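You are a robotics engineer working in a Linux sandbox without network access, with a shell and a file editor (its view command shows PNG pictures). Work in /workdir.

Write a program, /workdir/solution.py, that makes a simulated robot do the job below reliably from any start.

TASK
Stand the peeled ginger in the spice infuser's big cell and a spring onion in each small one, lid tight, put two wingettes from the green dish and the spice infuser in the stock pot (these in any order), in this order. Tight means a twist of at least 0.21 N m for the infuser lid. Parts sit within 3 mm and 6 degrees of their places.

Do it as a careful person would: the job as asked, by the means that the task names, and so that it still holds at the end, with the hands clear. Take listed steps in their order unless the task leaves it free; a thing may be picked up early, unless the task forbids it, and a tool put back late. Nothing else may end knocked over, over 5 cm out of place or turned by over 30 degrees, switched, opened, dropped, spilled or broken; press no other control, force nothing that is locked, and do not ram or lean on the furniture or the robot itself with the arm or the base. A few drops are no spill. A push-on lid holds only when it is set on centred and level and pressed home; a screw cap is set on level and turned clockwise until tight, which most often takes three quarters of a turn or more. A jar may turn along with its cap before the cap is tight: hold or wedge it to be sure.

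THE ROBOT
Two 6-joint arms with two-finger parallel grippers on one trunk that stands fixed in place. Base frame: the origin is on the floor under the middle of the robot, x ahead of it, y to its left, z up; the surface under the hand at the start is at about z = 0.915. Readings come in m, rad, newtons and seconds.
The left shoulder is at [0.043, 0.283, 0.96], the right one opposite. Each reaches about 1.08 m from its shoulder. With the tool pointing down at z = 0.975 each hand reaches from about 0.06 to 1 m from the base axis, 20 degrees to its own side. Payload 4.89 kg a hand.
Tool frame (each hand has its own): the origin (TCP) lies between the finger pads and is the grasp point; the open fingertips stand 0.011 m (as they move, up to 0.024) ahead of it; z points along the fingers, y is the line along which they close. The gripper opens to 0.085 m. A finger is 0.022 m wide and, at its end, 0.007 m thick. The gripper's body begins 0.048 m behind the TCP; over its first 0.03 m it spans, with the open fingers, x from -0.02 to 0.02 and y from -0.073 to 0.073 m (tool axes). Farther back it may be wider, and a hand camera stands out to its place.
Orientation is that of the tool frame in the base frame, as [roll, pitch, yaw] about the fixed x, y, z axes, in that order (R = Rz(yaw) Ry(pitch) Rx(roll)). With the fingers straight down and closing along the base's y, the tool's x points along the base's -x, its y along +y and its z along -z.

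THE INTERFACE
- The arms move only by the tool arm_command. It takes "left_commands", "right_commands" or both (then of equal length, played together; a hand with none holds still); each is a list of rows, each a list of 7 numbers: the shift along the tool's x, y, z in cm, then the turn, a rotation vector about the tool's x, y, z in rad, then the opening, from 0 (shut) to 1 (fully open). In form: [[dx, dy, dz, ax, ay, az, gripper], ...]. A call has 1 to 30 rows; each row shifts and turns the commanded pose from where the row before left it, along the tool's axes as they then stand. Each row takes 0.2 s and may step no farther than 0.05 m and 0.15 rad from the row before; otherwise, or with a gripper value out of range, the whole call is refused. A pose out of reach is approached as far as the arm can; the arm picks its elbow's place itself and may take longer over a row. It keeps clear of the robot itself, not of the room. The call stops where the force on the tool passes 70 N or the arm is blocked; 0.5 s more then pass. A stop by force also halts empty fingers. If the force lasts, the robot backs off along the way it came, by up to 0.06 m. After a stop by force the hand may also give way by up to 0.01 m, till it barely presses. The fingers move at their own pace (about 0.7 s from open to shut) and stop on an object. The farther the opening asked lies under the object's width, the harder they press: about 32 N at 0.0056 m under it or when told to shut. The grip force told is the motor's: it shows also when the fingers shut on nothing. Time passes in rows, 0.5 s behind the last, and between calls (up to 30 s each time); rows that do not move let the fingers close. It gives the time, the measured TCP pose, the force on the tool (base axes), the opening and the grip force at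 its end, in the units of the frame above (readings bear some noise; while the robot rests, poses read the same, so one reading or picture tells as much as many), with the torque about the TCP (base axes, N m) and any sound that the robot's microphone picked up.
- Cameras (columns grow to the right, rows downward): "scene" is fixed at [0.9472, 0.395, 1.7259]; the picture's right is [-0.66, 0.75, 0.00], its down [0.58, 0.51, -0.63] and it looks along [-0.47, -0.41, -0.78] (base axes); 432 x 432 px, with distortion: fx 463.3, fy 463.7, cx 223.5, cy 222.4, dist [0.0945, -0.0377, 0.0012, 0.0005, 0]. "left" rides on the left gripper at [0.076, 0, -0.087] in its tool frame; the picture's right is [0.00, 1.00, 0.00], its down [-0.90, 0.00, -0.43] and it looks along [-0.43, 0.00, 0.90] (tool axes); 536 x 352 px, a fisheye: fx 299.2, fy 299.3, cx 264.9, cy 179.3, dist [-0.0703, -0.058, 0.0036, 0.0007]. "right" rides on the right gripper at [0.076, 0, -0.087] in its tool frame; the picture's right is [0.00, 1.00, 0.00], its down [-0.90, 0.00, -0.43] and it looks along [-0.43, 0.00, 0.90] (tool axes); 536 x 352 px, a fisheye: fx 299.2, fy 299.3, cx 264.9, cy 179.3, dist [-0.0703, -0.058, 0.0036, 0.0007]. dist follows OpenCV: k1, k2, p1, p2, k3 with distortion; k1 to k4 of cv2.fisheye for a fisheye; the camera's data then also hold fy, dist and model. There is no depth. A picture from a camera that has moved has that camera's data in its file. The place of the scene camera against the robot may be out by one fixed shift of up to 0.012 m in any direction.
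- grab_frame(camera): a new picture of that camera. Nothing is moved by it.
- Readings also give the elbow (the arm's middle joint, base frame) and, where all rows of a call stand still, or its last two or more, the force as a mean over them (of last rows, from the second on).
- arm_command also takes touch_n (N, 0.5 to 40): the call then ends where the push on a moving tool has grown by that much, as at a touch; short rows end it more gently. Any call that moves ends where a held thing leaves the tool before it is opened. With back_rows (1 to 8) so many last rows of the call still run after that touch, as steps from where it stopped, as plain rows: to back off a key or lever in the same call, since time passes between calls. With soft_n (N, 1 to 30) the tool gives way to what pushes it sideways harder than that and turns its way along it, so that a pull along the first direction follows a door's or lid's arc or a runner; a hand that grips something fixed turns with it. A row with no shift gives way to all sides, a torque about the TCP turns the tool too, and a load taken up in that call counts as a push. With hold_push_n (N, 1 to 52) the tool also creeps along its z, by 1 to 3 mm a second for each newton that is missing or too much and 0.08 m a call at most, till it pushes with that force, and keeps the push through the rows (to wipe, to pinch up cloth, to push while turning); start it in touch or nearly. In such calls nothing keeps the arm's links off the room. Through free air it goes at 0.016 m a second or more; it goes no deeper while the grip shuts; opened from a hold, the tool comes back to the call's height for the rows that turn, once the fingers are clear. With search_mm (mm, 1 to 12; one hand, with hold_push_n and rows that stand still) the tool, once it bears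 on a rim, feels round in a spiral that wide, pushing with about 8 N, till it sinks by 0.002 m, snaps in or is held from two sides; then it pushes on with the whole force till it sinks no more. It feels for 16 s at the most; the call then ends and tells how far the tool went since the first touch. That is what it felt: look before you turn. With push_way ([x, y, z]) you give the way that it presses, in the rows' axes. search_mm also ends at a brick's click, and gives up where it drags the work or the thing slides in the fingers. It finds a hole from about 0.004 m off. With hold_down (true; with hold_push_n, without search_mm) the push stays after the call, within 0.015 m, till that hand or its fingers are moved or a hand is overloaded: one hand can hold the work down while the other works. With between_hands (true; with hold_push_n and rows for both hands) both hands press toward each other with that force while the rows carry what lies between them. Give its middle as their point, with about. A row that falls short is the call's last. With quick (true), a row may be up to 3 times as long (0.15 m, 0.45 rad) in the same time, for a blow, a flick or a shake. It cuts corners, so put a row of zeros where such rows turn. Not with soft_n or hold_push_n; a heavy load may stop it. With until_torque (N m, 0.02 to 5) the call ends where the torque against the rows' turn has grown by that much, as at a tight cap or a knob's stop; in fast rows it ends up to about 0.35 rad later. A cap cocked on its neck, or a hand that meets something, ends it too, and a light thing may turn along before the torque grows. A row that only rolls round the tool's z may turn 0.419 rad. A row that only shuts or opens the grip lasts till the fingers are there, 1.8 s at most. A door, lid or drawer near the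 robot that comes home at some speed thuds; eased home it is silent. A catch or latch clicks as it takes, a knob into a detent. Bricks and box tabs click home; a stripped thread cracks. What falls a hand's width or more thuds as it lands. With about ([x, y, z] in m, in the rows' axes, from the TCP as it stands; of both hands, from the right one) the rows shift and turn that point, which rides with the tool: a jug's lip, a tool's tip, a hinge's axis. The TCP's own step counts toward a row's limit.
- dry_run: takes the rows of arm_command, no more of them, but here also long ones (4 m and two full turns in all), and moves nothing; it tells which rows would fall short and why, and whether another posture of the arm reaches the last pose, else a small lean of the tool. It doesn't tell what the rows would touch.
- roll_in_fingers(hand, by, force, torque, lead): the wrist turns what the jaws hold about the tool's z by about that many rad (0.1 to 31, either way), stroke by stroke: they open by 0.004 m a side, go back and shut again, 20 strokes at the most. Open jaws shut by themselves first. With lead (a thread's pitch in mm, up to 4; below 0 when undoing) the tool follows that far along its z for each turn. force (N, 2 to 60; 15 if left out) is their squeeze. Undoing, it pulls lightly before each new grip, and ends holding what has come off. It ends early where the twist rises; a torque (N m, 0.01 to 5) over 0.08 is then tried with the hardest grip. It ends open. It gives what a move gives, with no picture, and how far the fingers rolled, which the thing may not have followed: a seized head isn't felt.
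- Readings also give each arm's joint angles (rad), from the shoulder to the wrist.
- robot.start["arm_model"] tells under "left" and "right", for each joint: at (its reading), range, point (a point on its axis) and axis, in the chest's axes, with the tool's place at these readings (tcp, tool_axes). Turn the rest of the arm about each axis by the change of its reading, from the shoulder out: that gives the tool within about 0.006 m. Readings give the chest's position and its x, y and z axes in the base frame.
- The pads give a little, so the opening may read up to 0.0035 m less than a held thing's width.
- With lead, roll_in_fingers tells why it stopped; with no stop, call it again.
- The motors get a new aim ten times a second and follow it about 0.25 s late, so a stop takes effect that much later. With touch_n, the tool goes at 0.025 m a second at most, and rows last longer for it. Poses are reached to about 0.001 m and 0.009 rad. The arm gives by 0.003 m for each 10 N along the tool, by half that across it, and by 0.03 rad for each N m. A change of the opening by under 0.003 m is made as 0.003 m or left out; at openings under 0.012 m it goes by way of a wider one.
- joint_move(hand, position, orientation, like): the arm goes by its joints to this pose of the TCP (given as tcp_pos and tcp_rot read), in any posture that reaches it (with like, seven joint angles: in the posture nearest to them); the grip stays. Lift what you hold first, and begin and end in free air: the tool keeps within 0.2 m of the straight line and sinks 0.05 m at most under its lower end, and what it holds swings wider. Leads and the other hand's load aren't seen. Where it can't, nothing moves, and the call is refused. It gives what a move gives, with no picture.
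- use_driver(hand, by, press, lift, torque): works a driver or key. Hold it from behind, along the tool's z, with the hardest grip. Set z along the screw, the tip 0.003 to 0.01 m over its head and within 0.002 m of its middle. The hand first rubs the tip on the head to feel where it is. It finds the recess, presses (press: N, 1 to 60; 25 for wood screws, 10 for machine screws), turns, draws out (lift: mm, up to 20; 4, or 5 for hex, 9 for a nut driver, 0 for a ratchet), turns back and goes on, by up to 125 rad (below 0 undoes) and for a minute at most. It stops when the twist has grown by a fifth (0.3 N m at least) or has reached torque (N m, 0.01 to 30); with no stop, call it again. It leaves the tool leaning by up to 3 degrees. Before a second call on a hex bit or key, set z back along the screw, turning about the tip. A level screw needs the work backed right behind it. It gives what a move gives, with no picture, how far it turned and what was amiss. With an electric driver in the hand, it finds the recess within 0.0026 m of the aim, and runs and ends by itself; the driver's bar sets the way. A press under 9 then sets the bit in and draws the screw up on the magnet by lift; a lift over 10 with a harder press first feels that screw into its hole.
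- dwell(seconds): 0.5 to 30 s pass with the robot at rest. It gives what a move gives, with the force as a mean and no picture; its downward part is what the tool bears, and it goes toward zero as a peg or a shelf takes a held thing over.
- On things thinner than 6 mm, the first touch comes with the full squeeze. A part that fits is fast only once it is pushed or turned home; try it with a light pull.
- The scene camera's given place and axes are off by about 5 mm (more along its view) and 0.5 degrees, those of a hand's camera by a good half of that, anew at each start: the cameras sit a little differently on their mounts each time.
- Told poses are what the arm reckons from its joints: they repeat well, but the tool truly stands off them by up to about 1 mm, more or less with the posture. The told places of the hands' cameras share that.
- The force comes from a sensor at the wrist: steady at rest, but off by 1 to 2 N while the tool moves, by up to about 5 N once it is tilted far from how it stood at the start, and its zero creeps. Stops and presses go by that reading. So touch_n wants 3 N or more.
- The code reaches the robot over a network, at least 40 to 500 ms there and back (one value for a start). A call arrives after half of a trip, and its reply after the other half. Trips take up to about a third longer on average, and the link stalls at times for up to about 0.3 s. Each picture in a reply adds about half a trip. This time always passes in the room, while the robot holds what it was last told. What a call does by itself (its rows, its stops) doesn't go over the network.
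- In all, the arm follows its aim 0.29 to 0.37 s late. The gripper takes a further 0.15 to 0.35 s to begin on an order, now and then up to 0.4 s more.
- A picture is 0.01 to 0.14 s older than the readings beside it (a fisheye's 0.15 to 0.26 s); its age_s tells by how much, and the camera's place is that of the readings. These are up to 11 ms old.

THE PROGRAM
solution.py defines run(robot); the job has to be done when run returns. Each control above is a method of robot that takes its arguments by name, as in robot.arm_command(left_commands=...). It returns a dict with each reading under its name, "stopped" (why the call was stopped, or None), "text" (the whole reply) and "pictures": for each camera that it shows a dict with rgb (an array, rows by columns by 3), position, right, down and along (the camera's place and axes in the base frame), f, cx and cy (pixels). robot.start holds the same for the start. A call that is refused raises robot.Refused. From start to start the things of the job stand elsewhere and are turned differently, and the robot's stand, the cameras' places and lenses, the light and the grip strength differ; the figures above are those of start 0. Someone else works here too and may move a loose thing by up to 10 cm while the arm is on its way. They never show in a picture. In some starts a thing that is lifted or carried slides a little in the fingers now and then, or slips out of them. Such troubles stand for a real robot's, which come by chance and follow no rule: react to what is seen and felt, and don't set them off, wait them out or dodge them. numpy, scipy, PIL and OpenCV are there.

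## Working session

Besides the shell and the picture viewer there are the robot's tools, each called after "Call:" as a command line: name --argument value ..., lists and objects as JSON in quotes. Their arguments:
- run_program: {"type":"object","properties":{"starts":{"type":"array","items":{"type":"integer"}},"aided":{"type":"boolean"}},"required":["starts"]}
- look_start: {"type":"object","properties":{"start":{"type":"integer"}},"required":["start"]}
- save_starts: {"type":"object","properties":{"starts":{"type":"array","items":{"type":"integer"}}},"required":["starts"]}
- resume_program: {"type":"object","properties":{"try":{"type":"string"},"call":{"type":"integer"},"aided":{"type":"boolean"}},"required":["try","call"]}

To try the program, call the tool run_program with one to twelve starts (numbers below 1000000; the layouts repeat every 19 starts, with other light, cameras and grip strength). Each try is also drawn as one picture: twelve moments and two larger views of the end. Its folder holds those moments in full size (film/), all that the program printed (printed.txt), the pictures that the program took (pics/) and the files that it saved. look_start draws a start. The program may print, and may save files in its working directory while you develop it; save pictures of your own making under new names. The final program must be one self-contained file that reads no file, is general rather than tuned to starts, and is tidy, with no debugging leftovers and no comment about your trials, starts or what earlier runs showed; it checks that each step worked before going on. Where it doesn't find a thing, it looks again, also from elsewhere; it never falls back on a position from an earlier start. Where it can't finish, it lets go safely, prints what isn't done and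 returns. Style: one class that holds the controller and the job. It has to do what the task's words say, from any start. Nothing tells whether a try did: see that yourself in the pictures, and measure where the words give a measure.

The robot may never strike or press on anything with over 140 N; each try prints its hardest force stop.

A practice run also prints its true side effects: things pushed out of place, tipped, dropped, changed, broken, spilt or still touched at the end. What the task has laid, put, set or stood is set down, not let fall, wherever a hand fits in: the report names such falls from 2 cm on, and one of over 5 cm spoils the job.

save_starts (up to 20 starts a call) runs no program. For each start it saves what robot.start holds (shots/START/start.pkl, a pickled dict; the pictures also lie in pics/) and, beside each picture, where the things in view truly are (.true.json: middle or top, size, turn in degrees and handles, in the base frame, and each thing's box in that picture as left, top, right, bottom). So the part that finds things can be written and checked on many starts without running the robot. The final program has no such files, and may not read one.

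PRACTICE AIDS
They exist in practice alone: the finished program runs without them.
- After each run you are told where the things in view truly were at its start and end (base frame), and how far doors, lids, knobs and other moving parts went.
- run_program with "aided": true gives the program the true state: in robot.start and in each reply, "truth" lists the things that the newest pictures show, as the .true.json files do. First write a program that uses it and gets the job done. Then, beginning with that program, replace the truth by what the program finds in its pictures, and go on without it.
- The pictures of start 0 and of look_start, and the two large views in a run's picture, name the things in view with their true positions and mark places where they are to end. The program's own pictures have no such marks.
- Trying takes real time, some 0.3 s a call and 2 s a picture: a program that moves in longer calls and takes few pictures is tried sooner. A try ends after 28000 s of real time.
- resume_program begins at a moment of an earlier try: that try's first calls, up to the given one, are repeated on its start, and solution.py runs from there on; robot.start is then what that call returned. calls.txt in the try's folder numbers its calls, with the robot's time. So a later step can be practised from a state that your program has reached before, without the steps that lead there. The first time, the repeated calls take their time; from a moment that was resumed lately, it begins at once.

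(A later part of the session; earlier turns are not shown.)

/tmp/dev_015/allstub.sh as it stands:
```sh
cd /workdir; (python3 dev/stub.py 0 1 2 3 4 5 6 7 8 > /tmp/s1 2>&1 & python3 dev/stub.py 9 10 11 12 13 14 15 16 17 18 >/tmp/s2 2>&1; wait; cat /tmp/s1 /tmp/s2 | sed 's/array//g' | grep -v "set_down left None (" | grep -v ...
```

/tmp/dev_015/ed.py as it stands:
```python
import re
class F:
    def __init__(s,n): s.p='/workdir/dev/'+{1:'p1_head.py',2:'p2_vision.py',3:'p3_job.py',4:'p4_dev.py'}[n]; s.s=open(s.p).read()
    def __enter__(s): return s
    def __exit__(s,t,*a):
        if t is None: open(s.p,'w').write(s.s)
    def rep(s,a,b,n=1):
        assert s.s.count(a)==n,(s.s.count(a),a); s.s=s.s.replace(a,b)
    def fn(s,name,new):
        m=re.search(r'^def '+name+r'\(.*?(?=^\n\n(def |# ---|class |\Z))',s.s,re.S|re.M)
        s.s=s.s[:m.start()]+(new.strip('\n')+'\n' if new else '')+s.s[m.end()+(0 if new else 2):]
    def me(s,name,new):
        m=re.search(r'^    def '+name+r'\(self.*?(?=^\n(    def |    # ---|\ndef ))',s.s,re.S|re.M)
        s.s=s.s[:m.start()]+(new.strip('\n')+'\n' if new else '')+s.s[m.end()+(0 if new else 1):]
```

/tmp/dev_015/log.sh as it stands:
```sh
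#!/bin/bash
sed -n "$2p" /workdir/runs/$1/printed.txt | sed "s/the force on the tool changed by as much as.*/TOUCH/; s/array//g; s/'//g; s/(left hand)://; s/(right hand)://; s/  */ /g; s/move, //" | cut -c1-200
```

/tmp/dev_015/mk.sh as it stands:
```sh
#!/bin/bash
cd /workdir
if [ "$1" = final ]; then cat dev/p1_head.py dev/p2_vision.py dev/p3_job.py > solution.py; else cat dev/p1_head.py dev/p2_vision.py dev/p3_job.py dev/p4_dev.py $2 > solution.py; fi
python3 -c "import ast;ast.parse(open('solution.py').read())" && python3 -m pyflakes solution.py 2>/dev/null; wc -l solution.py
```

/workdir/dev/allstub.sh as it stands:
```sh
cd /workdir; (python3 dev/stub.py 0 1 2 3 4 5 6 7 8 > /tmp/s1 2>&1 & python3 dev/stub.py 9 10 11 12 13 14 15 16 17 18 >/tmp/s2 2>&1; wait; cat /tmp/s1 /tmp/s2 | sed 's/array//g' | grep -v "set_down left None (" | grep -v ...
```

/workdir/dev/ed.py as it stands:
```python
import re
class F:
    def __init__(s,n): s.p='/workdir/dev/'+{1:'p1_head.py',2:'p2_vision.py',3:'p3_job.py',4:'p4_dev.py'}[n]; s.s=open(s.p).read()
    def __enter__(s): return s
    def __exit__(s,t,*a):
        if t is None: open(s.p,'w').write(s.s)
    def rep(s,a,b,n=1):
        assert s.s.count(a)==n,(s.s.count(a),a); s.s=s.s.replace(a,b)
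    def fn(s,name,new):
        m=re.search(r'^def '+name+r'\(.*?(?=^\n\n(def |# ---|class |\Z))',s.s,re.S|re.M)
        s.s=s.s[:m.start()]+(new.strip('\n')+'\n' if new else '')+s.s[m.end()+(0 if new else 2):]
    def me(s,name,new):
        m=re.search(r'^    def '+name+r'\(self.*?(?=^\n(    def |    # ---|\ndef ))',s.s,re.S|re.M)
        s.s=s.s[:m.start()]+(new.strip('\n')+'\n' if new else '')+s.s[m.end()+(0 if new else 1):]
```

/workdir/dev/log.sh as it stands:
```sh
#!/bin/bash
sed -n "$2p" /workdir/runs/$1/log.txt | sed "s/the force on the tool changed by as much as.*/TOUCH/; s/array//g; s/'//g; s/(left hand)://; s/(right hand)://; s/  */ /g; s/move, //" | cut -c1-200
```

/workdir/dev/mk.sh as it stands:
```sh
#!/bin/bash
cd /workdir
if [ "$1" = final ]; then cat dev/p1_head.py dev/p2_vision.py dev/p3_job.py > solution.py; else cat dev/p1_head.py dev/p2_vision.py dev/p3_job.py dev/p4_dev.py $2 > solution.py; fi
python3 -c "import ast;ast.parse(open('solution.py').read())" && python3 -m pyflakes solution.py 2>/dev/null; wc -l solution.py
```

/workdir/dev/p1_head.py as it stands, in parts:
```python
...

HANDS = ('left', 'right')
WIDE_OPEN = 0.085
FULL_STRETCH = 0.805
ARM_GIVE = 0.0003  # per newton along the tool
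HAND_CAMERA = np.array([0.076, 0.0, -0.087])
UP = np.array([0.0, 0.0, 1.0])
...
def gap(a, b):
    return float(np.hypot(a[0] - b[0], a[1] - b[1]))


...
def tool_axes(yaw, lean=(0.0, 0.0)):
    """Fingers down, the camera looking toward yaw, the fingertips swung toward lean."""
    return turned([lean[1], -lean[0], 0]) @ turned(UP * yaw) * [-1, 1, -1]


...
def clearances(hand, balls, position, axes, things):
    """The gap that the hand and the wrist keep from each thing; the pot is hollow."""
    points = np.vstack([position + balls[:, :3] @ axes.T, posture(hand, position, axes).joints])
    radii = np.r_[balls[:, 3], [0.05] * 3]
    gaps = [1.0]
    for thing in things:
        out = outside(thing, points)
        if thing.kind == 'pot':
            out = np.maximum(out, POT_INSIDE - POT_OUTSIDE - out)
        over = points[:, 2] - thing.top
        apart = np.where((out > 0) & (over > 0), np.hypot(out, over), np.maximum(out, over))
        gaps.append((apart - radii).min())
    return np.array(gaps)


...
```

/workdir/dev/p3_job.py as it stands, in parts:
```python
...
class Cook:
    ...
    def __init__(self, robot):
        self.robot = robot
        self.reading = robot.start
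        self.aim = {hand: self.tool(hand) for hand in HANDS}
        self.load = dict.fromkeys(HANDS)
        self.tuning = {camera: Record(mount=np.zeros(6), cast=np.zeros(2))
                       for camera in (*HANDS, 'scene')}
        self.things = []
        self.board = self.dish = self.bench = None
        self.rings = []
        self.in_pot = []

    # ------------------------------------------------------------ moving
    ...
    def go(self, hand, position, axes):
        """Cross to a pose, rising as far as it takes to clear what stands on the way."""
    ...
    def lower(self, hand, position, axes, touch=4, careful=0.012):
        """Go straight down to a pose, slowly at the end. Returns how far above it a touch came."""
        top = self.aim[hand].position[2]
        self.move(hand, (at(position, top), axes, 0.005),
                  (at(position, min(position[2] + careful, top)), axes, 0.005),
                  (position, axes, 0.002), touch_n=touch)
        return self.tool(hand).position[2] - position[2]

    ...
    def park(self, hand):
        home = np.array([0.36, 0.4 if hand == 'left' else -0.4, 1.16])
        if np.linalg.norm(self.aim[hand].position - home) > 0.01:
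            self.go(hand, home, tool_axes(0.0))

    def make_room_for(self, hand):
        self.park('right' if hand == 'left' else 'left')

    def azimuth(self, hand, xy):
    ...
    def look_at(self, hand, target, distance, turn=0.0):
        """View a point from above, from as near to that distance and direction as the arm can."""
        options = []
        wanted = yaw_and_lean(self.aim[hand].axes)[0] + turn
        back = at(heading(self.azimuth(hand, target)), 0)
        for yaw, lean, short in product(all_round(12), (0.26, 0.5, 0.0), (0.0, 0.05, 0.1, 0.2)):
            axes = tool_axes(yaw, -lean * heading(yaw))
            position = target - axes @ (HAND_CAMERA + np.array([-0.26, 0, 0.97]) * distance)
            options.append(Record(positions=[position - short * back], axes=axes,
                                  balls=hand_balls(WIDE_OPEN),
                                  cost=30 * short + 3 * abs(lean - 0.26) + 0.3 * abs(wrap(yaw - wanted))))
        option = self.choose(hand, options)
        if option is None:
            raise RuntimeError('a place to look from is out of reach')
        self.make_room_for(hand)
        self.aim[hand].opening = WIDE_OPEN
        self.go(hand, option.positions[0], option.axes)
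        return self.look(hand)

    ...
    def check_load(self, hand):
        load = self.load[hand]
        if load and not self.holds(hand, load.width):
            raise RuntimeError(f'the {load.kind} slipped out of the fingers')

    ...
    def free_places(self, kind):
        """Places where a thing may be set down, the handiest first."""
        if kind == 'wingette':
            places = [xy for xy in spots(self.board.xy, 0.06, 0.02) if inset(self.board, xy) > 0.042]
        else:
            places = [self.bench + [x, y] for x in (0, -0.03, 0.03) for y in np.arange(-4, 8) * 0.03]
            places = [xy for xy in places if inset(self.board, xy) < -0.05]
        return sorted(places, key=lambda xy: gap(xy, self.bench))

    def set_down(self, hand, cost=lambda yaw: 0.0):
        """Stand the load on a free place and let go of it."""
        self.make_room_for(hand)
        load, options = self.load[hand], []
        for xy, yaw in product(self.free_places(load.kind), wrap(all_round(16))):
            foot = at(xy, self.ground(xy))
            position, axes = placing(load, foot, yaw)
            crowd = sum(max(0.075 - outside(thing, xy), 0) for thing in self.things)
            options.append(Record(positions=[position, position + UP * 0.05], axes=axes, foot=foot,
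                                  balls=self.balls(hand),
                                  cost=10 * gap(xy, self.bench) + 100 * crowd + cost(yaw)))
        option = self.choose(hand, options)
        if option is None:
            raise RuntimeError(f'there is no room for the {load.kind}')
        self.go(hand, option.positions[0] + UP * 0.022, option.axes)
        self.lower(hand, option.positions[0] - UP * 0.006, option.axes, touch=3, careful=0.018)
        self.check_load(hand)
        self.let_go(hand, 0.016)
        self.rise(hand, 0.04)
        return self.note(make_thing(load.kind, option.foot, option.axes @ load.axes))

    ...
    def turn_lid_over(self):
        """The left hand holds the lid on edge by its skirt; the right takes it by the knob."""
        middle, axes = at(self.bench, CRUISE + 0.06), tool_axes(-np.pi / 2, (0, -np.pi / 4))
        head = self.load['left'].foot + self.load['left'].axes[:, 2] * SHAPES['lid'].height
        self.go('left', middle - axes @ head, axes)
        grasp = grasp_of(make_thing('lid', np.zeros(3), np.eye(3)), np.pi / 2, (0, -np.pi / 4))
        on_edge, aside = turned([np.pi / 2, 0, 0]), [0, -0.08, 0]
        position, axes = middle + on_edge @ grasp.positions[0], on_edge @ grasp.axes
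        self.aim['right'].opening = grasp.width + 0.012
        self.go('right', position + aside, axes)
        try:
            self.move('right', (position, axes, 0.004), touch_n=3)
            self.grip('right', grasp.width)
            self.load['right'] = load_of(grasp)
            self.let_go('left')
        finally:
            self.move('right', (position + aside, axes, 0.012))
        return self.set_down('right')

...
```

Call:
resume_program --try "024_start117" --call 123 --aided true

```text
start 117: the program ran to its end; ended at 434 s after 69 calls; force stops 0; side effects: none; picture: runs/027_start117/film.png
truly, at the start (base frame, m): spice infuser middle [0.683, 0.103, 0.945], turned 92.0 degrees; peeled ginger piece middle [0.571, 0.193, 0.947], turned -4.0 degrees; spring onion piece middle [0.494, 0.2, 0.947], turned -94.0 degrees; spring onion piece middle [0.49, 0.15, 0.947], turned -94.0 degrees; spring onion piece middle [0.554, 0.142, 0.947], turned -94.0 degrees; infuser lid middle [0.536, 0.268, 0.937], turned -94.0 degrees; wingette middle [0.665, 0.262, 0.931], turned -95.0 degrees; wingette middle [0.729, 0.261, 0.931], turned -87.0 degrees; trivet middle [0.62, 0.44, 0.924], turned -90.0 degrees; small white board middle [0.533, 0.216, 0.919], turned -94.0 degrees; green dish middle [0.697, 0.261, 0.921], turned -91.0 degrees; stock pot middle [0.68, -0.167, 1.003], turned -90.0 degrees; chicken wing middle [0.633, -0.204, 0.94]; salt canister lid middle [0.789, 0.127, 1.06], turned -28.0 degrees; red salt canister middle [0.789, 0.127, 0.989], turned -28.0 degrees; ginger root middle [0.82, 0.42, 0.929], turned -70.0 degrees
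truly, at the end (base frame, m): spice infuser middle [0.352, -0.002, 0.945], turned -31.0 degrees; infuser lid middle [0.352, -0.002, 0.98], turned 175.0 degrees; wingette middle [0.665, 0.262, 0.931], turned -95.0 degrees; wingette middle [0.729, 0.261, 0.931], turned -87.0 degrees; small white board middle [0.533, 0.216, 0.919], turned -94.0 degrees; trivet middle [0.62, 0.44, 0.924], turned -90.0 degrees; chicken wing middle [0.633, -0.204, 0.94]; stock pot middle [0.68, -0.167, 1.003], turned -90.0 degrees; green dish middle [0.697, 0.261, 0.921], turned -91.0 degrees
truly, parts that move: top pantry drawers pan drawer slides from 0 (shut) to 475 (open) mm: 0 at the start, 0 to 0 on the way, 0 at the end
```

```bash
cd /workdir && bash dev/log.sh 027_start117 1,110 | grep -v "cells" | cut -c1-170 | head -30
```

```text
 GINGER 1 [-12. 0. -2. -1. 0. 0.] [0.352, 0.0, 0.945]
[1 263s] left [set_fingers] 1 {} off [0. 0. 0.] z 1.0248 F [-0.2, 0.4, 0.1] Mz 0.0 w 0.0716 0.0 
[5 267s] spot lid (([0.4491, 0.017 ]), yaw, 0, tilt, 0.0, {score: 0.6873}, err [0.1 1. ] true z 0.929 yaw -170.0 tilt 180)
[6 272s] STEP put_lid_on
[9 277s] spot infuser (([0.3523, 0.0004]), yaw, 2, tilt, 0.0, {rim: 0.9838, dividers: 0.8802}, err [0.3 0.4] true z 0.945 yaw 1.0 tilt 0)
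[9 277s] choose plan_grasp left (([0.462 , 0.0205, 0.9485]), (0.26179938779914935, ([-0.7586, -0.2033])), cost, 4.83, gap, 0.0644) 0.0s
[12 282s] spot lid (([0.4492, 0.0172]), yaw, 0, tilt, 0.0, {score: 0.7463}, err [0.2 1.2] true z 0.929 yaw -170.0 tilt 180)
[12 282s] choose plan_grasp left (([0.462 , 0.0206, 0.9485]), (0.26179938779914935, ([-0.7586, -0.2033])), cost, 4.71, gap, 0.0646) 0.0s
[13 288s] left [lower] 20 {touch_n: 4} off [-0.1 0.2 0.3] z 0.9488 F [1.6, 0.7, 1.1] Mz 0.05 w 0.0853 0.0 
[14 290s] left [set_fingers] 1 {} off [-0.1 0.2 0.6] z 0.9491 F [2.1, 0.3, 1.0] Mz 0.0 w 0.0608 34.6 
[18 308s] right [turn_lid_over] 21 {touch_n: 3} off [-0.3 0.1 0.1] z 1.1269 F [-1.3, -1.4, 0.9] Mz -0.07 w 0.0346 0.0 
[19 309s] right [set_fingers] 1 {} off [-0. -0.3 0.3] z 1.1271 F [-0.9, -2.6, 1.0] Mz -0.04 w 0.0212 34.8 
[20 310s] left [set_fingers] 1 {} off [-0.7 -0.5 0.6] z 1.124 F [3.2, -0.1, -1.1] Mz -0.32 w 0.0727 0.1 
[22 317s] choose set_down right (([0.352 , 0.1368, 0.952 ]), (1.5707963267948966, ([ 0. , -0.7854])), cost, 1.4, gap, 0.0626) 0.0s
[23 321s] SHORT right [0.3507 0.1329 1.1076] [0.352 0.1368 0.974 ]
[25 325s] right [lower] 42 {touch_n: 3} off [ -1.2 -4.2 156.6] z 1.1026 F [0.5, -0.2, -0.4] Mz -0.14 w 0.0209 35.2 
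 TEXT 26 [heard: thud]
[26 327s] right [set_fingers] 1 {} off [0. 0. 0.] z 1.1026 F [0.1, -0.3, -0.2] Mz -0.11 w 0.0364 0.1 
[27 328s] SHORT right [0.3502 0.1324 1.1316] [0.3508 0.1326 1.1426]
[28 333s] choose plan_grasp left (([0.352 , 0.12 , 0.9543]), (0.0, ([0., 0.])), cost, 0.0, gap, 0.0327) 0.0s
[31 337s] spot lid (([0.3567, 0.1238]), yaw, 0, tilt, 0.0, {score: 0.6205}, err [-0.3 0.8] true z 0.929 yaw -87.0 tilt 0)
[31 337s] choose plan_grasp left (([0.3567, 0.1238, 0.9543]), (0.0, ([0., 0.])), cost, 0.0, gap, 0.0363) 0.0s
[32 342s] left [lower] 19 {touch_n: 4} off [ 0.5 -0.4 0.3] z 0.9546 F [0.0, 0.0, 0.1] Mz 0.04 w 0.0457 0.0 
[33 344s] left [set_fingers] 1 {} off [ 0.4 -0.2 0.2] z 0.9546 F [0.1, 0.0, 0.3] Mz 0.03 w 0.022 34.9 
[36 350s] spot infuser (([0.3518, 0.0007]), yaw, 2, tilt, 0.0, {rim: 0.9638, dividers: 0.9113}, err [-0.2 0.7] true z 0.945 yaw 1.0 tilt 0)
[36 350s] seat foot [-0.7591 -0.3389 39.5957]
[37 357s] left [seat] 26 {touch_n: 3} off [-0.7 0.3 1.4] z 1.009 F [0.1, 0.7, 0.5] Mz 0.02 w 0.022 35.4 row 26 TOUCH
[38 362s] left [twist, put_lid_on] 21 {hold_push_n: 10, until_torque: 0.25} off [-0.2 -0. -2.1] z 1.0069 F [-1.1, 1.8, 9.6] Mz 0.06 w 0.022 34.7 
[39 363s] left [rise] 1 {} off [-0.2 -0. -0. ] z 1.007 F [0.6, 0.3, 0.4] Mz 0.01 w 0.022 34.6 
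[40 364s] left [set_fingers] 1 {} off [ 0.1 -0. -1.1] z 1.0059 F [0.3, 0.1, 0.6] Mz 0.01 w 0.0338 0.1 
```

```bash
cd /workdir && python3 - <<'E'
exec(open('dev/ed.py').read())
with F(1) as f:
    f.rep("""HANDS = ('left', 'right')
""", """HANDS = ('left', 'right')
OTHER = {'left': 'right', 'right': 'left'}
PARKED = {'left': np.array([0.36, 0.4, 1.16]), 'right': np.array([0.36, -0.4, 1.16])}
""")
    f.rep('''"""The gap that the hand and the wrist keep from each thing; the pot is hollow."""''', '''"""The gaps that hand and wrist keep from the parked hand and each thing; the pot is hollow."""''')
    f.rep("    gaps = [1.0]\n", "    gaps = [(np.linalg.norm((points - PARKED[OTHER[hand]])[:, :2], axis=1) - radii).min() - 0.1]\n")
with F(3) as f:
    f.rep("""        home = np.array([0.36, 0.4 if hand == 'left' else -0.4, 1.16])
        if np.linalg.norm(self.aim[hand].position - home) > 0.01:
            self.go(hand, home, tool_axes(0.0))

    def make_room_for(self, hand):
        self.park('right' if hand == 'left' else 'left')
""", """        if np.linalg.norm(self.aim[hand].position - PARKED[hand]) > 0.01:
            self.go(hand, PARKED[hand], tool_axes(0.0))
""")
    f.s = f.s.replace("self.make_room_for(hand)", "self.park(OTHER[hand])")
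    f.rep("return self.set_down('right')", "return self.set_down('right', cost=lambda yaw: np.pi - abs(yaw))")
    f.rep("""        self.go(hand, option.positions[0] + UP * 0.022, option.axes)
        self.lower(hand, option.positions[0] - UP * 0.006, option.axes, touch=3, careful=0.018)
        self.check_load(hand)
""", """        position = option.positions[0]
        self.go(hand, position + UP * 0.022, option.axes)
        short = self.lower(hand, position - UP * 0.006, option.axes, touch=3, careful=0.018)
        self.check_load(hand)
        if short > 0.022:
            self.blocked.append(option.foot)
            raise RuntimeError(f'the {load.kind} does not get down to the surface')
""")
    f.rep("""        return sorted(places, key=lambda xy: gap(xy, self.bench))
""", """        return [xy for xy in places if all(gap(xy, other) > 0.035 for other in self.blocked)]
""")
    f.rep("""        self.in_pot = []
""", """        self.blocked = []
        self.in_pot = []
""")
E
bash dev/mk.sh dev /tmp/x_res.py; bash dev/allstub.sh "^[0-9]|REACH|CLEAR|FAIL|Error" | tr '\n' ' '
```

```text
1644 solution.py
0 [ 0.68  -0.217] 1 [ 0.73  -0.317] 2 [ 0.68  -0.267] 3 [ 0.68  -0.167] 4 [ 0.68  -0.267] 5 [ 0.721 -0.254] 6 [ 0.83  -0.217] 7 [ 0.78  -0.167] 8 [ 0.78  -0.267] 9 [ 0.88  -0.217] 10 [ 0.73  -0.167] 11 [ 0.88  -0.117] 12 [ 0.88  -0.217] 13 [ 0.83  -0.267] 14 [ 0.78  -0.267] 15 [ 0.68  -0.217] 16 [ 0.88  -0.267]     REACH left ['lower', 'pick', 'stow_wingettes'] 0.81 1.76 17 [ 0.78  -0.167] 18 [ 0.78  -0.167] 
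```

Call:
resume_program --try "024_start117" --call 123 --aided true

```text
start 117: the program ran to its end; ended at 437 s after 69 calls; force stops 0; side effects: none; picture: runs/028_start117/film.png
truly, at the start (base frame, m): spice infuser middle [0.683, 0.103, 0.945], turned 92.0 degrees; peeled ginger piece middle [0.571, 0.193, 0.947], turned -4.0 degrees; spring onion piece middle [0.494, 0.2, 0.947], turned -94.0 degrees; spring onion piece middle [0.49, 0.15, 0.947], turned -94.0 degrees; spring onion piece middle [0.554, 0.142, 0.947], turned -94.0 degrees; infuser lid middle [0.536, 0.268, 0.937], turned -94.0 degrees; wingette middle [0.665, 0.262, 0.931], turned -95.0 degrees; wingette middle [0.729, 0.261, 0.931], turned -87.0 degrees; trivet middle [0.62, 0.44, 0.924], turned -90.0 degrees; small white board middle [0.533, 0.216, 0.919], turned -94.0 degrees; green dish middle [0.697, 0.261, 0.921], turned -91.0 degrees; stock pot middle [0.68, -0.167, 1.003], turned -90.0 degrees; chicken wing middle [0.633, -0.204, 0.94]; salt canister lid middle [0.789, 0.127, 1.06], turned -28.0 degrees; red salt canister middle [0.789, 0.127, 0.989], turned -28.0 degrees; ginger root middle [0.82, 0.42, 0.929], turned -70.0 degrees
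truly, at the end (base frame, m): spice infuser middle [0.352, -0.002, 0.945], turned -32.0 degrees; infuser lid middle [0.352, -0.002, 0.98], turned -4.0 degrees; wingette middle [0.665, 0.262, 0.931], turned -95.0 degrees; wingette middle [0.729, 0.261, 0.931], turned -87.0 degrees; small white board middle [0.533, 0.216, 0.919], turned -94.0 degrees; trivet middle [0.62, 0.44, 0.924], turned -90.0 degrees; chicken wing middle [0.633, -0.204, 0.94]; stock pot middle [0.68, -0.167, 1.003], turned -90.0 degrees; green dish middle [0.697, 0.261, 0.921], turned -91.0 degrees; chicken wing middle [0.636, -0.428, 0.938]
truly, parts that move: top pantry drawers pan drawer slides from 0 (shut) to 475 (open) mm: 0 at the start, 0 to 0 on the way, 0 at the end
```

```bash
cd /workdir && bash dev/log.sh 028_start117 1,110 | grep -v "cells" | cut -c1-170 | sed -n 10,22p; bash dev/mk.sh dev
```

```text
[14 290s] left [set_fingers] 1 {} off [-0. 0.3 0.8] z 0.9495 F [2.1, 0.5, 1.2] Mz 0.02 w 0.0608 34.6 
[18 307s] right [turn_lid_over] 20 {touch_n: 3} off [-0.1 -0.9 -0.2] z 1.1266 F [-1.8, -0.9, 0.8] Mz -0.09 w 0.0346 0.0 
[19 309s] right [set_fingers] 1 {} off [-0.1 -0.8 -0.2] z 1.1266 F [-1.9, -1.0, 0.9] Mz -0.08 w 0.0212 34.8 
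[20 310s] left [set_fingers] 1 {} off [-0.3 -0.5 0.4] z 1.1238 F [3.3, -0.5, -0.7] Mz -0.32 w 0.0727 0.0 
[22 317s] choose set_down right (([ 0.352 , -0.1368, 0.952 ]), (-1.5707963267948966, ([-0. , 0.7854])), cost, 1.48, gap, 0.0633) 0.0s
[25 328s] right [lower] 16 {touch_n: 3} off [-0.2 -0.1 7.4] z 0.9534 F [-1.5, -0.3, 1.6] Mz -0.09 w 0.0212 34.7 row 14 TOUCH
[26 330s] right [set_fingers] 1 {} off [-0.2 -0.1 0. ] z 0.9534 F [-1.6, -0.5, 1.0] Mz -0.06 w 0.0374 0.0 
[28 337s] choose plan_grasp left (([ 0.352 , -0.12 , 0.9543]), (0.0, ([-0., -0.])), cost, 0.0, gap, 0.0334) 0.0s
[31 342s] spot lid (([ 0.3522, -0.1198]), yaw, 0, tilt, 0.0, {score: 0.6674}, err [0.2 1.2] true z 0.929 yaw 96.0 tilt 0)
[31 342s] choose plan_grasp left (([ 0.3522, -0.1198, 0.9543]), (0.0, ([0., 0.])), cost, 0.0, gap, 0.0332) 0.0s
[32 348s] left [lower] 19 {touch_n: 4} off [-0.9 0.4 0.8] z 0.9551 F [-0.2, 0.1, 0.7] Mz 0.02 w 0.0457 0.0 
[33 349s] left [set_fingers] 1 {} off [-0.7 0.4 0.8] z 0.9553 F [0.0, 0.5, 0.6] Mz 0.02 w 0.0216 34.7 
[36 355s] spot infuser (([0.3519, 0.0006]), yaw, 1, tilt, 0.0, {rim: 0.9789, dividers: 0.9435}, err [-0.1 0.6] true z 0.945 yaw 1.0 tilt 0)
1633 solution.py
```

Call:
run_program --starts '[133,134,135,137,138,139,140,142,144,145,147,149]' --aided true

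```text
start 133: the program ran to its end; ended at 566 s after 246 calls; force stops 0; side effects: none; picture: runs/029_start133/film.png
truly, at the start (base frame, m): spice infuser middle [0.407, 0.123, 0.945], turned -98.0 degrees; peeled ginger piece middle [0.6, 0.155, 0.947], turned 0.0 degrees; spring onion piece middle [0.522, 0.157, 0.947], turned -90.0 degrees; spring onion piece middle [0.522, 0.107, 0.947], turned -90.0 degrees; spring onion piece middle [0.586, 0.103, 0.947], turned -90.0 degrees; infuser lid middle [0.56, 0.228, 0.937], turned -90.0 degrees; wingette middle [0.742, 0.218, 0.931], turned -86.0 degrees; wingette middle [0.678, 0.218, 0.931], turned -94.0 degrees; stock pot middle [0.68, -0.217, 1.003], turned -90.0 degrees; chicken wing middle [0.633, -0.254, 0.94]; trivet middle [0.62, 0.39, 0.924], turned -90.0 degrees; small white board middle [0.56, 0.175, 0.919], turned -90.0 degrees; salt canister lid middle [0.789, 0.077, 1.06], turned -28.0 degrees; green dish middle [0.71, 0.218, 0.921], turned -90.0 degrees; red salt canister middle [0.789, 0.077, 0.989], turned -28.0 degrees
truly, at the end (base frame, m): infuser lid middle [0.608, -0.199, 0.985], turned 141.0 degrees; wingette middle [0.688, -0.197, 0.947], turned -171.0 degrees; trivet middle [0.62, 0.39, 0.924], turned -90.0 degrees; chicken wing middle [0.578, -0.582, 0.937]; chicken wing middle [0.636, -0.478, 0.938]; foam meat tray middle [0.623, -0.531, 0.938], turned -97.0 degrees; soaked meat pad middle [0.622, -0.533, 0.922], its own corners [[0.566, -0.391, 0.921], [0.529, -0.647, 0.921], [0.669, -0.67, 0.928], [0.708, -0.418, 0.925]], 100% lying open; chicken wing middle [0.633, -0.257, 0.94]; small white board middle [0.56, 0.175, 0.919], turned -90.0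 degrees; top pantry drawers pan drawer middle [0.447, -0.43, 0.782], slid to 0.0 (shut 0.0, open 0.475); chicken wing middle [0.692, -0.494, 0.943]; stock pot middle [0.68, -0.217, 1.003], turned -90.0 degrees; chicken wing middle [0.655, -0.586, 0.938]; pot holder middle [0.623, 0.618, 0.918], its own corners [[0.534, 0.711, 0.919], [0.529, 0.534, 0.918], [0.706, 0.527, 0.919], [0.712, 0.704, 0.918]], 100% lying open
truly, parts that move: left rear knob turns from 180 (shut) to 0 (open) degrees: 180 at the start, 180 to 180 on the way, 180 at the end; timer start button slides from 0 (shut) to 4 (open) mm: -0 at the start, -0 to -0 on the way, -0 at the end; top pantry drawers pan drawer slides from 0 (shut) to 475 (open) mm: 0 at the start, 0 to 0 on the way, 0 at the end
Done.

start 134: the program ran to its end; ended at 587 s after 248 calls; force stops 0; side effects: none; picture: runs/029_start134/film.png
truly, at the start (base frame, m): spice infuser middle [0.64, -0.098, 0.945], turned 24.0 degrees; peeled ginger piece middle [0.623, 0.054, 0.947], turned -6.0 degrees; spring onion piece middle [0.545, 0.064, 0.947], turned -96.0 degrees; spring onion piece middle [0.54, 0.015, 0.947], turned -96.0 degrees; spring onion piece middle [0.603, 0.004, 0.947], turned -96.0 degrees; infuser lid middle [0.559, 0.148, 0.937], turned -11.0 degrees; wingette middle [0.724, 0.115, 0.931], turned -94.0 degrees; wingette middle [0.788, 0.116, 0.931], turned -86.0 degrees; small white board middle [0.585, 0.078, 0.919], turned -96.0 degrees; stock pot middle [0.73, -0.317, 1.003], turned -90.0 degrees; chicken wing middle [0.683, -0.354, 0.94]
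truly, at the end (base frame, m): wingette middle [0.707, -0.307, 0.947], turned 16.0 degrees; top left drawers drawer middle [0.498, 0.415, 0.784], slid to 0.0 (shut 0.0, open 0.475); trivet middle [0.67, 0.29, 0.924], turned -90.0 degrees; pot holder middle [0.673, 0.518, 0.918], its own corners [[0.584, 0.611, 0.919], [0.579, 0.434, 0.918], [0.756, 0.427, 0.919], [0.762, 0.604, 0.918]], 100% lying open; stock pot middle [0.73, -0.317, 1.003], turned -90.0 degrees; top pantry drawers pan drawer middle [0.497, -0.53, 0.782], slid to 0.0 (shut 0.0, open 0.475)
truly, parts that move: top pantry drawers pan drawer slides from 0 (shut) to 475 (open) mm: 0 at the start, 0 to 0 on the way, 0 at the end; top left drawers drawer slides from 0 (shut) to 475 (open) mm: 0 at the start, 0 to 0 on the way, 0 at the end; timer start button slides from 0 (shut) to 4 (open) mm: -0 at the start, -0 to -0 on the way, -0 at the end; left rear knob turns from 180 (shut) to 0 (open) degrees: 180 at the start, 180 to 180 on the way, 180 at the end; left front knob turns from 180 (shut) to 0 (open) degrees: 180 at the start, 180 to 180 on the way, 180 at the end
Done.

start 135: the program ran to its end; ended at 543 s after 237 calls; force stops 0; side effects: none; picture: runs/029_start135/film.png
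truly, at the start (base frame, m): spice infuser middle [0.668, 0.026, 0.945], turned 166.0 degrees; peeled ginger piece middle [0.593, 0.089, 0.947], turned -1.0 degrees; spring onion piece middle [0.515, 0.093, 0.947], turned -91.0 degrees; spring onion piece middle [0.514, 0.043, 0.947], turned -91.0 degrees; spring onion piece middle [0.578, 0.038, 0.947], turned -91.0 degrees; infuser lid middle [0.539, 0.146, 0.937], turned 91.0 degrees; wingette middle [0.678, 0.168, 0.931], turned -94.0 degrees; wingette middle [0.742, 0.168, 0.931], turned -86.0 degrees; small white board middle [0.553, 0.11, 0.919], turned -91.0 degrees; trivet middle [0.62, 0.34, 0.924], turned -90.0 degrees; salt canister lid middle [0.789, 0.027, 1.06], turned -28.0 degrees; green dish middle [0.71, 0.168, 0.921], turned -90.0 degrees; stock pot middle [0.68, -0.267, 1.003], turned -90.0 degrees
truly, at the end (base frame, m): wingette middle [0.698, -0.252, 0.947], turned 153.0 degrees; trivet middle [0.62, 0.34, 0.924], turned -90.0 degrees; chicken wing middle [0.578, -0.632, 0.937]; stock pot middle [0.68, -0.267, 1.003], turned -90.0 degrees; foam meat tray middle [0.623, -0.581, 0.938], turned -97.0 degrees; pot holder middle [0.623, 0.568, 0.918], its own corners [[0.534, 0.661, 0.919], [0.529, 0.484, 0.918], [0.706, 0.477, 0.919], [0.712, 0.654, 0.918]], 100% lying open; top pantry drawers pan drawer middle [0.447, -0.48, 0.782], slid to 0.0 (shut 0.0, open 0.475); soaked meat pad middle [0.622, -0.583, 0.922], its own corners [[0.566, -0.441, 0.921], [0.529, -0.697, 0.921], [0.669, -0.72, 0.928], [0.708, -0.468, 0.925]], 100% lying open; chicken wing middle [0.692, -0.544, 0.943]; small white board middle [0.553, 0.11, 0.919], turned -91.0 degrees; chicken wing middle [0.655, -0.637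, 0.938]
truly, parts that move: top pantry drawers pan drawer slides from 0 (shut) to 475 (open) mm: 0 at the start, 0 to 0 on the way, 0 at the end; top left drawers drawer slides from 0 (shut) to 475 (open) mm: 0 at the start, 0 to 0 on the way, 0 at the end; left front knob turns from 180 (shut) to 0 (open) degrees: 180 at the start, 180 to 180 on the way, 180 at the end; left rear knob turns from 180 (shut) to 0 (open) degrees: 180 at the start, 180 to 180 on the way, 180 at the end
Done.

start 137: the program ran to its end; ended at 516 s after 232 calls; force stops 0; side effects: none; picture: runs/029_start137/film.png
truly, at the start (base frame, m): spice infuser middle [0.454, -0.002, 0.945], turned -179.0 degrees; peeled ginger piece middle [0.6, 0.105, 0.947], turned 0.0 degrees; spring onion piece middle [0.522, 0.107, 0.947], turned -90.0 degrees; spring onion piece middle [0.522, 0.057, 0.947], turned -90.0 degrees; spring onion piece middle [0.586, 0.053, 0.947], turned -90.0 degrees; infuser lid middle [0.56, 0.178, 0.937], turned -90.0 degrees; wingette middle [0.742, 0.168, 0.931], turned -86.0 degrees; stock pot top [0.68, -0.267, 0.92], turned -90.0 degrees; wingette middle [0.678, 0.168, 0.931], turned -94.0 degrees; stock pot middle [0.68, -0.267, 1.003], turned -90.0 degrees; small white board middle [0.56, 0.125, 0.919], turned -90.0 degrees; chicken wing middle [0.633, -0.304, 0.94]; trivet middle [0.62, 0.34, 0.924], turned -90.0 degrees; green dish middle [0.71, 0.168, 0.921], turned -90.0 degrees; salt canister lid middle [0.789, 0.027, 1.06], turned -28.0 degrees; chicken wing middle [0.739, -0.261, 0.936]
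truly, at the end (base frame, m): infuser lid middle [0.608, -0.251, 0.985], turned 140.0 degrees; wingette middle [0.672, -0.248, 0.945], turned -145.0 degrees; trivet middle [0.62, 0.34, 0.924], turned -90.0 degrees; chicken wing middle [0.636, -0.528, 0.938]; chicken wing middle [0.578, -0.632, 0.937]; stock pot middle [0.68, -0.267, 1.003], turned -90.0 degrees; foam meat tray middle [0.623, -0.581, 0.938], turned -97.0 degrees; pot holder middle [0.623, 0.568, 0.918], its own corners [[0.534, 0.661, 0.919], [0.529, 0.484, 0.918], [0.706, 0.477, 0.919], [0.712, 0.654, 0.918]], 100% lying open; top pantry drawers pan drawer middle [0.447, -0.48, 0.782], slid to 0.0 (shut 0.0, open 0.475); soaked meat pad middle [0.622, -0.583, 0.922], its own corners [[0.566, -0.441, 0.921], [0.529, -0.697, 0.921], [0.669, -0.72, 0.928], [0.708, -0.468, 0.925]], 100% lying open; small white board middle [0.56, 0.125, 0.919], turned -90.0 degrees; chicken wing middle [0.692, -0.544, 0.943]; chicken wing middle [0.655, -0.637, 0.938]
truly, parts that move: left front knob turns from 180 (shut) to 0 (open) degrees: 180 at the start, 180 to 180 on the way, 180 at the end; left rear knob turns from 180 (shut) to 0 (open) degrees: 180 at the start, 180 to 180 on the way, 180 at the end; top pantry drawers pan drawer slides from 0 (shut) to 475 (open) mm: 0 at the start, 0 to 0 on the way, 0 at the end
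Done.

start 138: the program ran to its end; ended at 550 s after 237 calls; force stops 0; side effects: none; picture: runs/029_start138/film.png
truly, at the start (base frame, m): spice infuser middle [0.567, -0.054, 0.945], turned 107.0 degrees; peeled ginger piece middle [0.65, 0.105, 0.947], turned 0.0 degrees; spring onion piece middle [0.572, 0.107, 0.947], turned -90.0 degrees; spring onion piece middle [0.572, 0.057, 0.947], turned -90.0 degrees; spring onion piece middle [0.636, 0.053, 0.947], turned -90.0 degrees; infuser lid middle [0.61, 0.178, 0.937], turned -90.0 degrees; wingette middle [0.728, 0.168, 0.931], turned -94.0 degrees; wingette middle [0.792, 0.168, 0.931], turned -86.0 degrees; trivet middle [0.67, 0.34, 0.924], turned -90.0 degrees; small white board middle [0.61, 0.125, 0.919], turned -90.0 degrees; stock pot middle [0.721, -0.254, 1.003], turned -90.0 degrees; chicken wing middle [0.674, -0.29, 0.94]; green dish middle [0.76, 0.168, 0.921], turned -90.0 degrees; salt canister lid middle [0.839, 0.027, 1.06], turned -28.0 degrees; pot holder middle [0.673, 0.568, 0.918], its own corners [[0.584, 0.661, 0.919], [0.579, 0.484, 0.918], [0.756, 0.477, 0.919], [0.762, 0.654, 0.918]], 100% lying open
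truly, at the end (base frame, m): wingette middle [0.724, -0.253, 0.947], turned 80.0 degrees; trivet middle [0.67, 0.34, 0.924], turned -90.0 degrees; top left drawers drawer middle [0.498, 0.465, 0.784], slid to 0.0 (shut 0.0, open 0.475); top pantry drawers pan drawer middle [0.497, -0.48, 0.782], slid to 0.0 (shut 0.0, open 0.475); chicken wing middle [0.686, -0.528, 0.938]; chicken wing middle [0.628, -0.632, 0.937]; foam meat tray middle [0.673, -0.581, 0.938], turned -97.0 degrees; stock pot middle [0.721, -0.254, 1.003], turned -90.0 degrees; pot holder middle [0.673, 0.568, 0.918], its own corners [[0.584, 0.661, 0.919], [0.579, 0.484, 0.918], [0.756, 0.477, 0.919], [0.762, 0.654, 0.918]], 100% lying open; soaked meat pad middle [0.672, -0.583, 0.922], its own corners [[0.616, -0.441, 0.921], [0.579, -0.697, 0.921], [0.719, -0.72, 0.928], [0.758, -0.468, 0.925]], 100% lying open; small white board middle [0.61, 0.125, 0.919], turned -90.0 degrees
truly, parts that move: left front knob turns from 180 (shut) to 0 (open) degrees: 180 at the start, 180 to 180 on the way, 180 at the end; left rear knob turns from 180 (shut) to 0 (open) degrees: 180 at the start, 180 to 180 on the way, 180 at the end; top left drawers drawer slides from 0 (shut) to 475 (open) mm: 0 at the start, 0 to 0 on the way, 0 at the end; top pantry drawers pan drawer slides from 0 (shut) to 475 (open) mm: 0 at the start, 0 to 0 on the way, 0 at the end
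Done.

start 139: the program ran to its end; ended at 633 s after 245 calls; force stops 0; side effects: none; picture: runs/029_start139/film.png
truly, at the start (base frame, m): spice infuser middle [0.68, 0.006, 0.945], turned 79.0 degrees; peeled ginger piece middle [0.75, 0.155, 0.947], turned 0.0 degrees; spring onion piece middle [0.672, 0.157, 0.947], turned -90.0 degrees; spring onion piece middle [0.672, 0.107, 0.947], turned -90.0 degrees; spring onion piece middle [0.736, 0.103, 0.947], turned -90.0 degrees; infuser lid middle [0.736, 0.241, 0.937], turned 138.0 degrees; wingette middle [0.903, 0.219, 0.931], turned -82.0 degrees; wingette middle [0.839, 0.214, 0.931], turned -90.0 degrees; stock pot middle [0.83, -0.217, 1.003], turned -90.0 degrees; small white board middle [0.71, 0.175, 0.919], turned -90.0 degrees; chicken wing middle [0.889, -0.211, 0.936]
truly, at the end (base frame, m): spice infuser middle [0.887, -0.161, 0.95], turned -47.0 degrees; infuser lid middle [0.887, -0.161, 0.985], turned 37.0 degrees; wingette middle [0.822, -0.215, 0.953], turned 82.0 degrees; top pantry drawers pan drawer middle [0.597, -0.43, 0.782], slid to 0.0 (shut 0.0, open 0.475)
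truly, parts that move: top pantry drawers pan drawer slides from 0 (shut) to 475 (open) mm: 0 at the start, 0 to 0 on the way, 0 at the end; left rear knob turns from 180 (shut) to 0 (open) degrees: 180 at the start, 180 to 180 on the way, 180 at the end; left front knob turns from 180 (shut) to 0 (open) degrees: 180 at the start, 180 to 180 on the way, 180 at the end
Done.

start 140: the program ran to its end; ended at 593 s after 244 calls; force stops 0; side effects: none; picture: runs/029_start140/film.png
truly, at the start (base frame, m): spice infuser middle [0.523, 0.104, 0.945], turned 140.0 degrees; peeled ginger piece middle [0.7, 0.205, 0.947], turned 0.0 degrees; spring onion piece middle [0.622, 0.207, 0.947], turned -90.0 degrees; spring onion piece middle [0.622, 0.157, 0.947], turned -90.0 degrees; spring onion piece middle [0.686, 0.153, 0.947], turned -90.0 degrees; infuser lid middle [0.608, 0.3, 0.935], turned 161.0 degrees; wingette middle [0.851, 0.265, 0.931], turned -87.0 degrees; stock pot top [0.78, -0.167, 0.92], turned -90.0 degrees; wingette middle [0.787, 0.267, 0.931], turned -95.0 degrees; small white board middle [0.66, 0.225, 0.919], turned -90.0 degrees; trivet middle [0.72, 0.44, 0.924], turned -90.0 degrees
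truly, at the end (base frame, m): infuser lid middle [0.709, -0.148, 0.985], turned 58.0 degrees; stock pot top [0.78, -0.167, 0.92], turned -90.0 degrees; wingette middle [0.771, -0.146, 0.948], turned -143.0 degrees; chicken wing middle [0.678, -0.532, 0.937]; top pantry drawers pan drawer middle [0.547, -0.38, 0.782], slid to 0.0 (shut 0.0, open 0.475); small white board middle [0.66, 0.225, 0.919], turned -90.0 degrees; trivet middle [0.72, 0.44, 0.924], turned -90.0 degrees; foam meat tray middle [0.723, -0.481, 0.938], turned -97.0 degrees; chicken wing middle [0.736, -0.428, 0.938]; soaked meat pad middle [0.722, -0.483, 0.922], its own corners [[0.666, -0.341, 0.921], [0.629, -0.597, 0.921], [0.769, -0.62, 0.928], [0.808, -0.368, 0.925]], 100% lying open
truly, parts that move: top pantry drawers pan drawer slides from 0 (shut) to 475 (open) mm: 0 at the start, 0 to 0 on the way, 0 at the end; left rear knob turns from 180 (shut) to 0 (open) degrees: 180 at the start, 180 to 180 on the way, 180 at the end
Done.

start 142: the program ran to its end; ended at 403 s after 208 calls; force stops 0; side effects: none; picture: runs/029_start142/film.png
truly, at the start (base frame, m): spice infuser middle [0.621, 0.072, 0.945], turned -108.0 degrees; peeled ginger piece middle [0.8, 0.155, 0.947], turned 0.0 degrees; spring onion piece middle [0.722, 0.157, 0.947], turned -90.0 degrees; spring onion piece middle [0.722, 0.107, 0.947], turned -90.0 degrees; spring onion piece middle [0.786, 0.103, 0.947], turned -90.0 degrees; infuser lid middle [0.714, 0.24, 0.937], turned -155.0 degrees; wingette middle [0.942, 0.218, 0.931], turned -86.0 degrees; wingette middle [0.878, 0.218, 0.931], turned -94.0 degrees; small white board middle [0.76, 0.175, 0.919], turned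 -90.0 degrees; trivet middle [0.82, 0.39, 0.924], turned -90.0 degrees
truly, at the end (base frame, m): spice infuser middle [0.564, 0.0, 0.945], turned 0.0 degrees; peeled ginger piece middle [0.553, -0.001, 0.943], turned -2.0 degrees; spring onion piece middle [0.642, 0.068, 0.922], turned -92.0 degrees; spring onion piece middle [0.581, 0.0, 0.943], turned -149.0 degrees; spring onion piece middle [0.574, -0.015, 0.943], turned -164.0 degrees; infuser lid middle [0.714, 0.24, 0.937], turned -155.0 degrees; wingette middle [0.942, 0.218, 0.931], turned -86.0 degrees; wingette middle [0.878, 0.218, 0.931], turned -94.0 degrees
truly, parts that move: left rear knob turns from 180 (shut) to 0 (open) degrees: 180 at the start, 180 to 180 on the way, 180 at the end
Trouble: stopped in row 17 (left hand): the held thing left the tool; the commanded pose is now the measured one.
Trouble: stopped in row 13 (left hand): the held thing left the tool; the commanded pose is now the measured one.
Trouble: the left hand cannot get at the onion.
Trouble: the left hand cannot get at the onion.
Trouble: the left hand cannot get at the onion.
Trouble: the left hand cannot get at the onion.
Trouble: the left hand cannot get at the onion.
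Trouble: the left hand cannot get at the onion.
Trouble: the left hand cannot get at the onion.
Trouble: the left hand cannot get at the onion.
Trouble: the left hand cannot get at the onion.
Trouble: the left hand cannot get at the onion.
Not done: filling the infuser, putting the lid on, tightening the lid, putting the infuser in the pot, putting the wingettes in the pot

start 144: the program ran to its end; ended at 686 s after 250 calls; force stops 0; side effects: none; picture: runs/029_start144/film.png
truly, at the start (base frame, m): spice infuser middle [0.697, 0.106, 0.945], turned -54.0 degrees; peeled ginger piece middle [0.8, 0.255, 0.947], turned 0.0 degrees; spring onion piece middle [0.722, 0.257, 0.947], turned -90.0 degrees; spring onion piece middle [0.722, 0.207, 0.947], turned -90.0 degrees; spring onion piece middle [0.786, 0.203, 0.947], turned -90.0 degrees; infuser lid middle [0.706, 0.329, 0.937], turned -36.0 degrees; wingette middle [0.883, 0.315, 0.931], turned -92.0 degrees; stock pot top [0.88, -0.117, 0.92], turned -90.0 degrees; wingette middle [0.947, 0.318, 0.931], turned -84.0 degrees
truly, at the end (base frame, m): infuser lid middle [0.878, -0.11, 0.985], turned -138.0 degrees; wingette middle [0.859, -0.166, 0.957], turned 32.0 degrees; wingette middle [0.938, -0.103, 0.956], turned 165.0 degrees
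Done.

start 145: the program ran to its end; ended at 553 s after 240 calls; force stops 0; side effects: none; picture: runs/029_start145/film.png
truly, at the start (base frame, m): spice infuser middle [0.63, 0.045, 0.945], turned 166.0 degrees; peeled ginger piece middle [0.8, 0.155, 0.947], turned 0.0 degrees; spring onion piece middle [0.722, 0.157, 0.947], turned -90.0 degrees; spring onion piece middle [0.722, 0.107, 0.947], turned -90.0 degrees; spring onion piece middle [0.786, 0.103, 0.947], turned -90.0 degrees; infuser lid middle [0.76, 0.228, 0.937], turned -90.0 degrees; wingette middle [0.948, 0.214, 0.931], turned -87.0 degrees; stock pot top [0.876, -0.205, 0.92], turned -90.0 degrees; wingette middle [0.884, 0.214, 0.931], turned -95.0 degrees
truly, at the end (base frame, m): spice infuser middle [0.561, 0.0, 0.945], turned -2.0 degrees; peeled ginger piece middle [0.551, 0.0, 0.943], turned -3.0 degrees; spring onion piece middle [0.677, 0.06, 0.922], turned -51.0 degrees; infuser lid middle [0.76, 0.228, 0.937], turned -90.0 degrees; wingette middle [0.948, 0.214, 0.931], turned -87.0 degrees; stock pot top [0.876, -0.205, 0.92], turned -90.0 degrees; wingette middle [0.884, 0.214, 0.931], turned -95.0 degrees
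Trouble: stopped in row 12 (left hand): the held thing left the tool; the commanded pose is now the measured one.
Trouble: the fingers met something on their way to the onion.
Trouble: the fingers met something on their way to the onion.
Trouble: the fingers met something on their way to the onion.
Trouble: the fingers met something on their way to the onion.
Trouble: the fingers met something on their way to the onion.
Trouble: the fingers met something on their way to the onion.
Trouble: the fingers met something on their way to the onion.
Trouble: the fingers met something on their way to the onion.
Trouble: the fingers met something on their way to the onion.
Trouble: the fingers met something on their way to the onion.
Trouble: the fingers met something on their way to the onion.
Not done: filling the infuser, putting the lid on, tightening the lid, putting the infuser in the pot, putting the wingettes in the pot

start 147: the program ran to its end; ended at 575 s after 247 calls; force stops 0; side effects: none; picture: runs/029_start147/film.png
truly, at the start (base frame, m): spice infuser middle [0.784, 0.013, 0.945], turned 163.0 degrees; peeled ginger piece middle [0.676, 0.099, 0.947], turned 7.0 degrees; spring onion piece middle [0.599, 0.092, 0.947], turned -83.0 degrees; spring onion piece middle [0.605, 0.042, 0.947], turned -83.0 degrees; spring onion piece middle [0.669, 0.046, 0.947], turned -83.0 degrees; infuser lid middle [0.623, 0.196, 0.937], turned -84.0 degrees; wingette middle [0.794, 0.165, 0.931], turned -93.0 degrees; wingette middle [0.858, 0.166, 0.931], turned -85.0 degrees; stock pot middle [0.78, -0.267, 1.003], turned -90.0 degrees; small white board middle [0.634, 0.114, 0.919], turned -83.0 degrees; chicken wing middle [0.839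, -0.261, 0.936]; chicken wing middle [0.736, -0.528, 0.938]
truly, at the end (base frame, m): infuser lid middle [0.708, -0.248, 0.985], turned 153.0 degrees; wingette middle [0.79, -0.263, 0.952], turned -166.0 degrees; top left drawers drawer middle [0.548, 0.465, 0.784], slid to 0.0 (shut 0.0, open 0.475); top pantry drawers pan drawer middle [0.547, -0.48, 0.782], slid to 0.0 (shut 0.0, open 0.475); trivet middle [0.72, 0.34, 0.924], turned -90.0 degrees
truly, parts that move: top pantry drawers pan drawer slides from 0 (shut) to 475 (open) mm: 0 at the start, 0 to 0 on the way, 0 at the end; left front knob turns from 180 (shut) to 0 (open) degrees: 180 at the start, 180 to 180 on the way, 180 at the end; left rear knob turns from 180 (shut) to 0 (open) degrees: 180 at the start, 180 to 180 on the way, 180 at the end; top left drawers drawer slides from 0 (shut) to 475 (open) mm: 0 at the start, 0 to 0 on the way, 0 at the end
Done.

start 149: the program ran to its end; ended at 567 s after 240 calls; force stops 0; side effects: none; picture: runs/029_start149/film.png
truly, at the start (base frame, m): spice infuser middle [0.608, 0.064, 0.945], turned 111.0 degrees; peeled ginger piece middle [0.8, 0.105, 0.947], turned 0.0 degrees; spring onion piece middle [0.722, 0.107, 0.947], turned -90.0 degrees; spring onion piece middle [0.722, 0.057, 0.947], turned -90.0 degrees; spring onion piece middle [0.786, 0.053, 0.947], turned -90.0 degrees; infuser lid middle [0.76, 0.178, 0.937], turned -90.0 degrees; wingette middle [0.942, 0.168, 0.931], turned -86.0 degrees; wingette middle [0.878, 0.168, 0.931], turned -94.0 degrees; trivet middle [0.82, 0.34, 0.924], turned -90.0 degrees; small white board middle [0.76, 0.125, 0.919], turned -90.0 degrees
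truly, at the end (base frame, m): wingette middle [0.875, -0.274, 0.951], turned -22.0 degrees
truly, parts that move: left rear knob turns from 180 (shut) to 0 (open) degrees: 180 at the start, 180 to 180 on the way, 180 at the end; left front knob turns from 180 (shut) to 0 (open) degrees: 180 at the start, 180 to 180 on the way, 180 at the end
Done.
```

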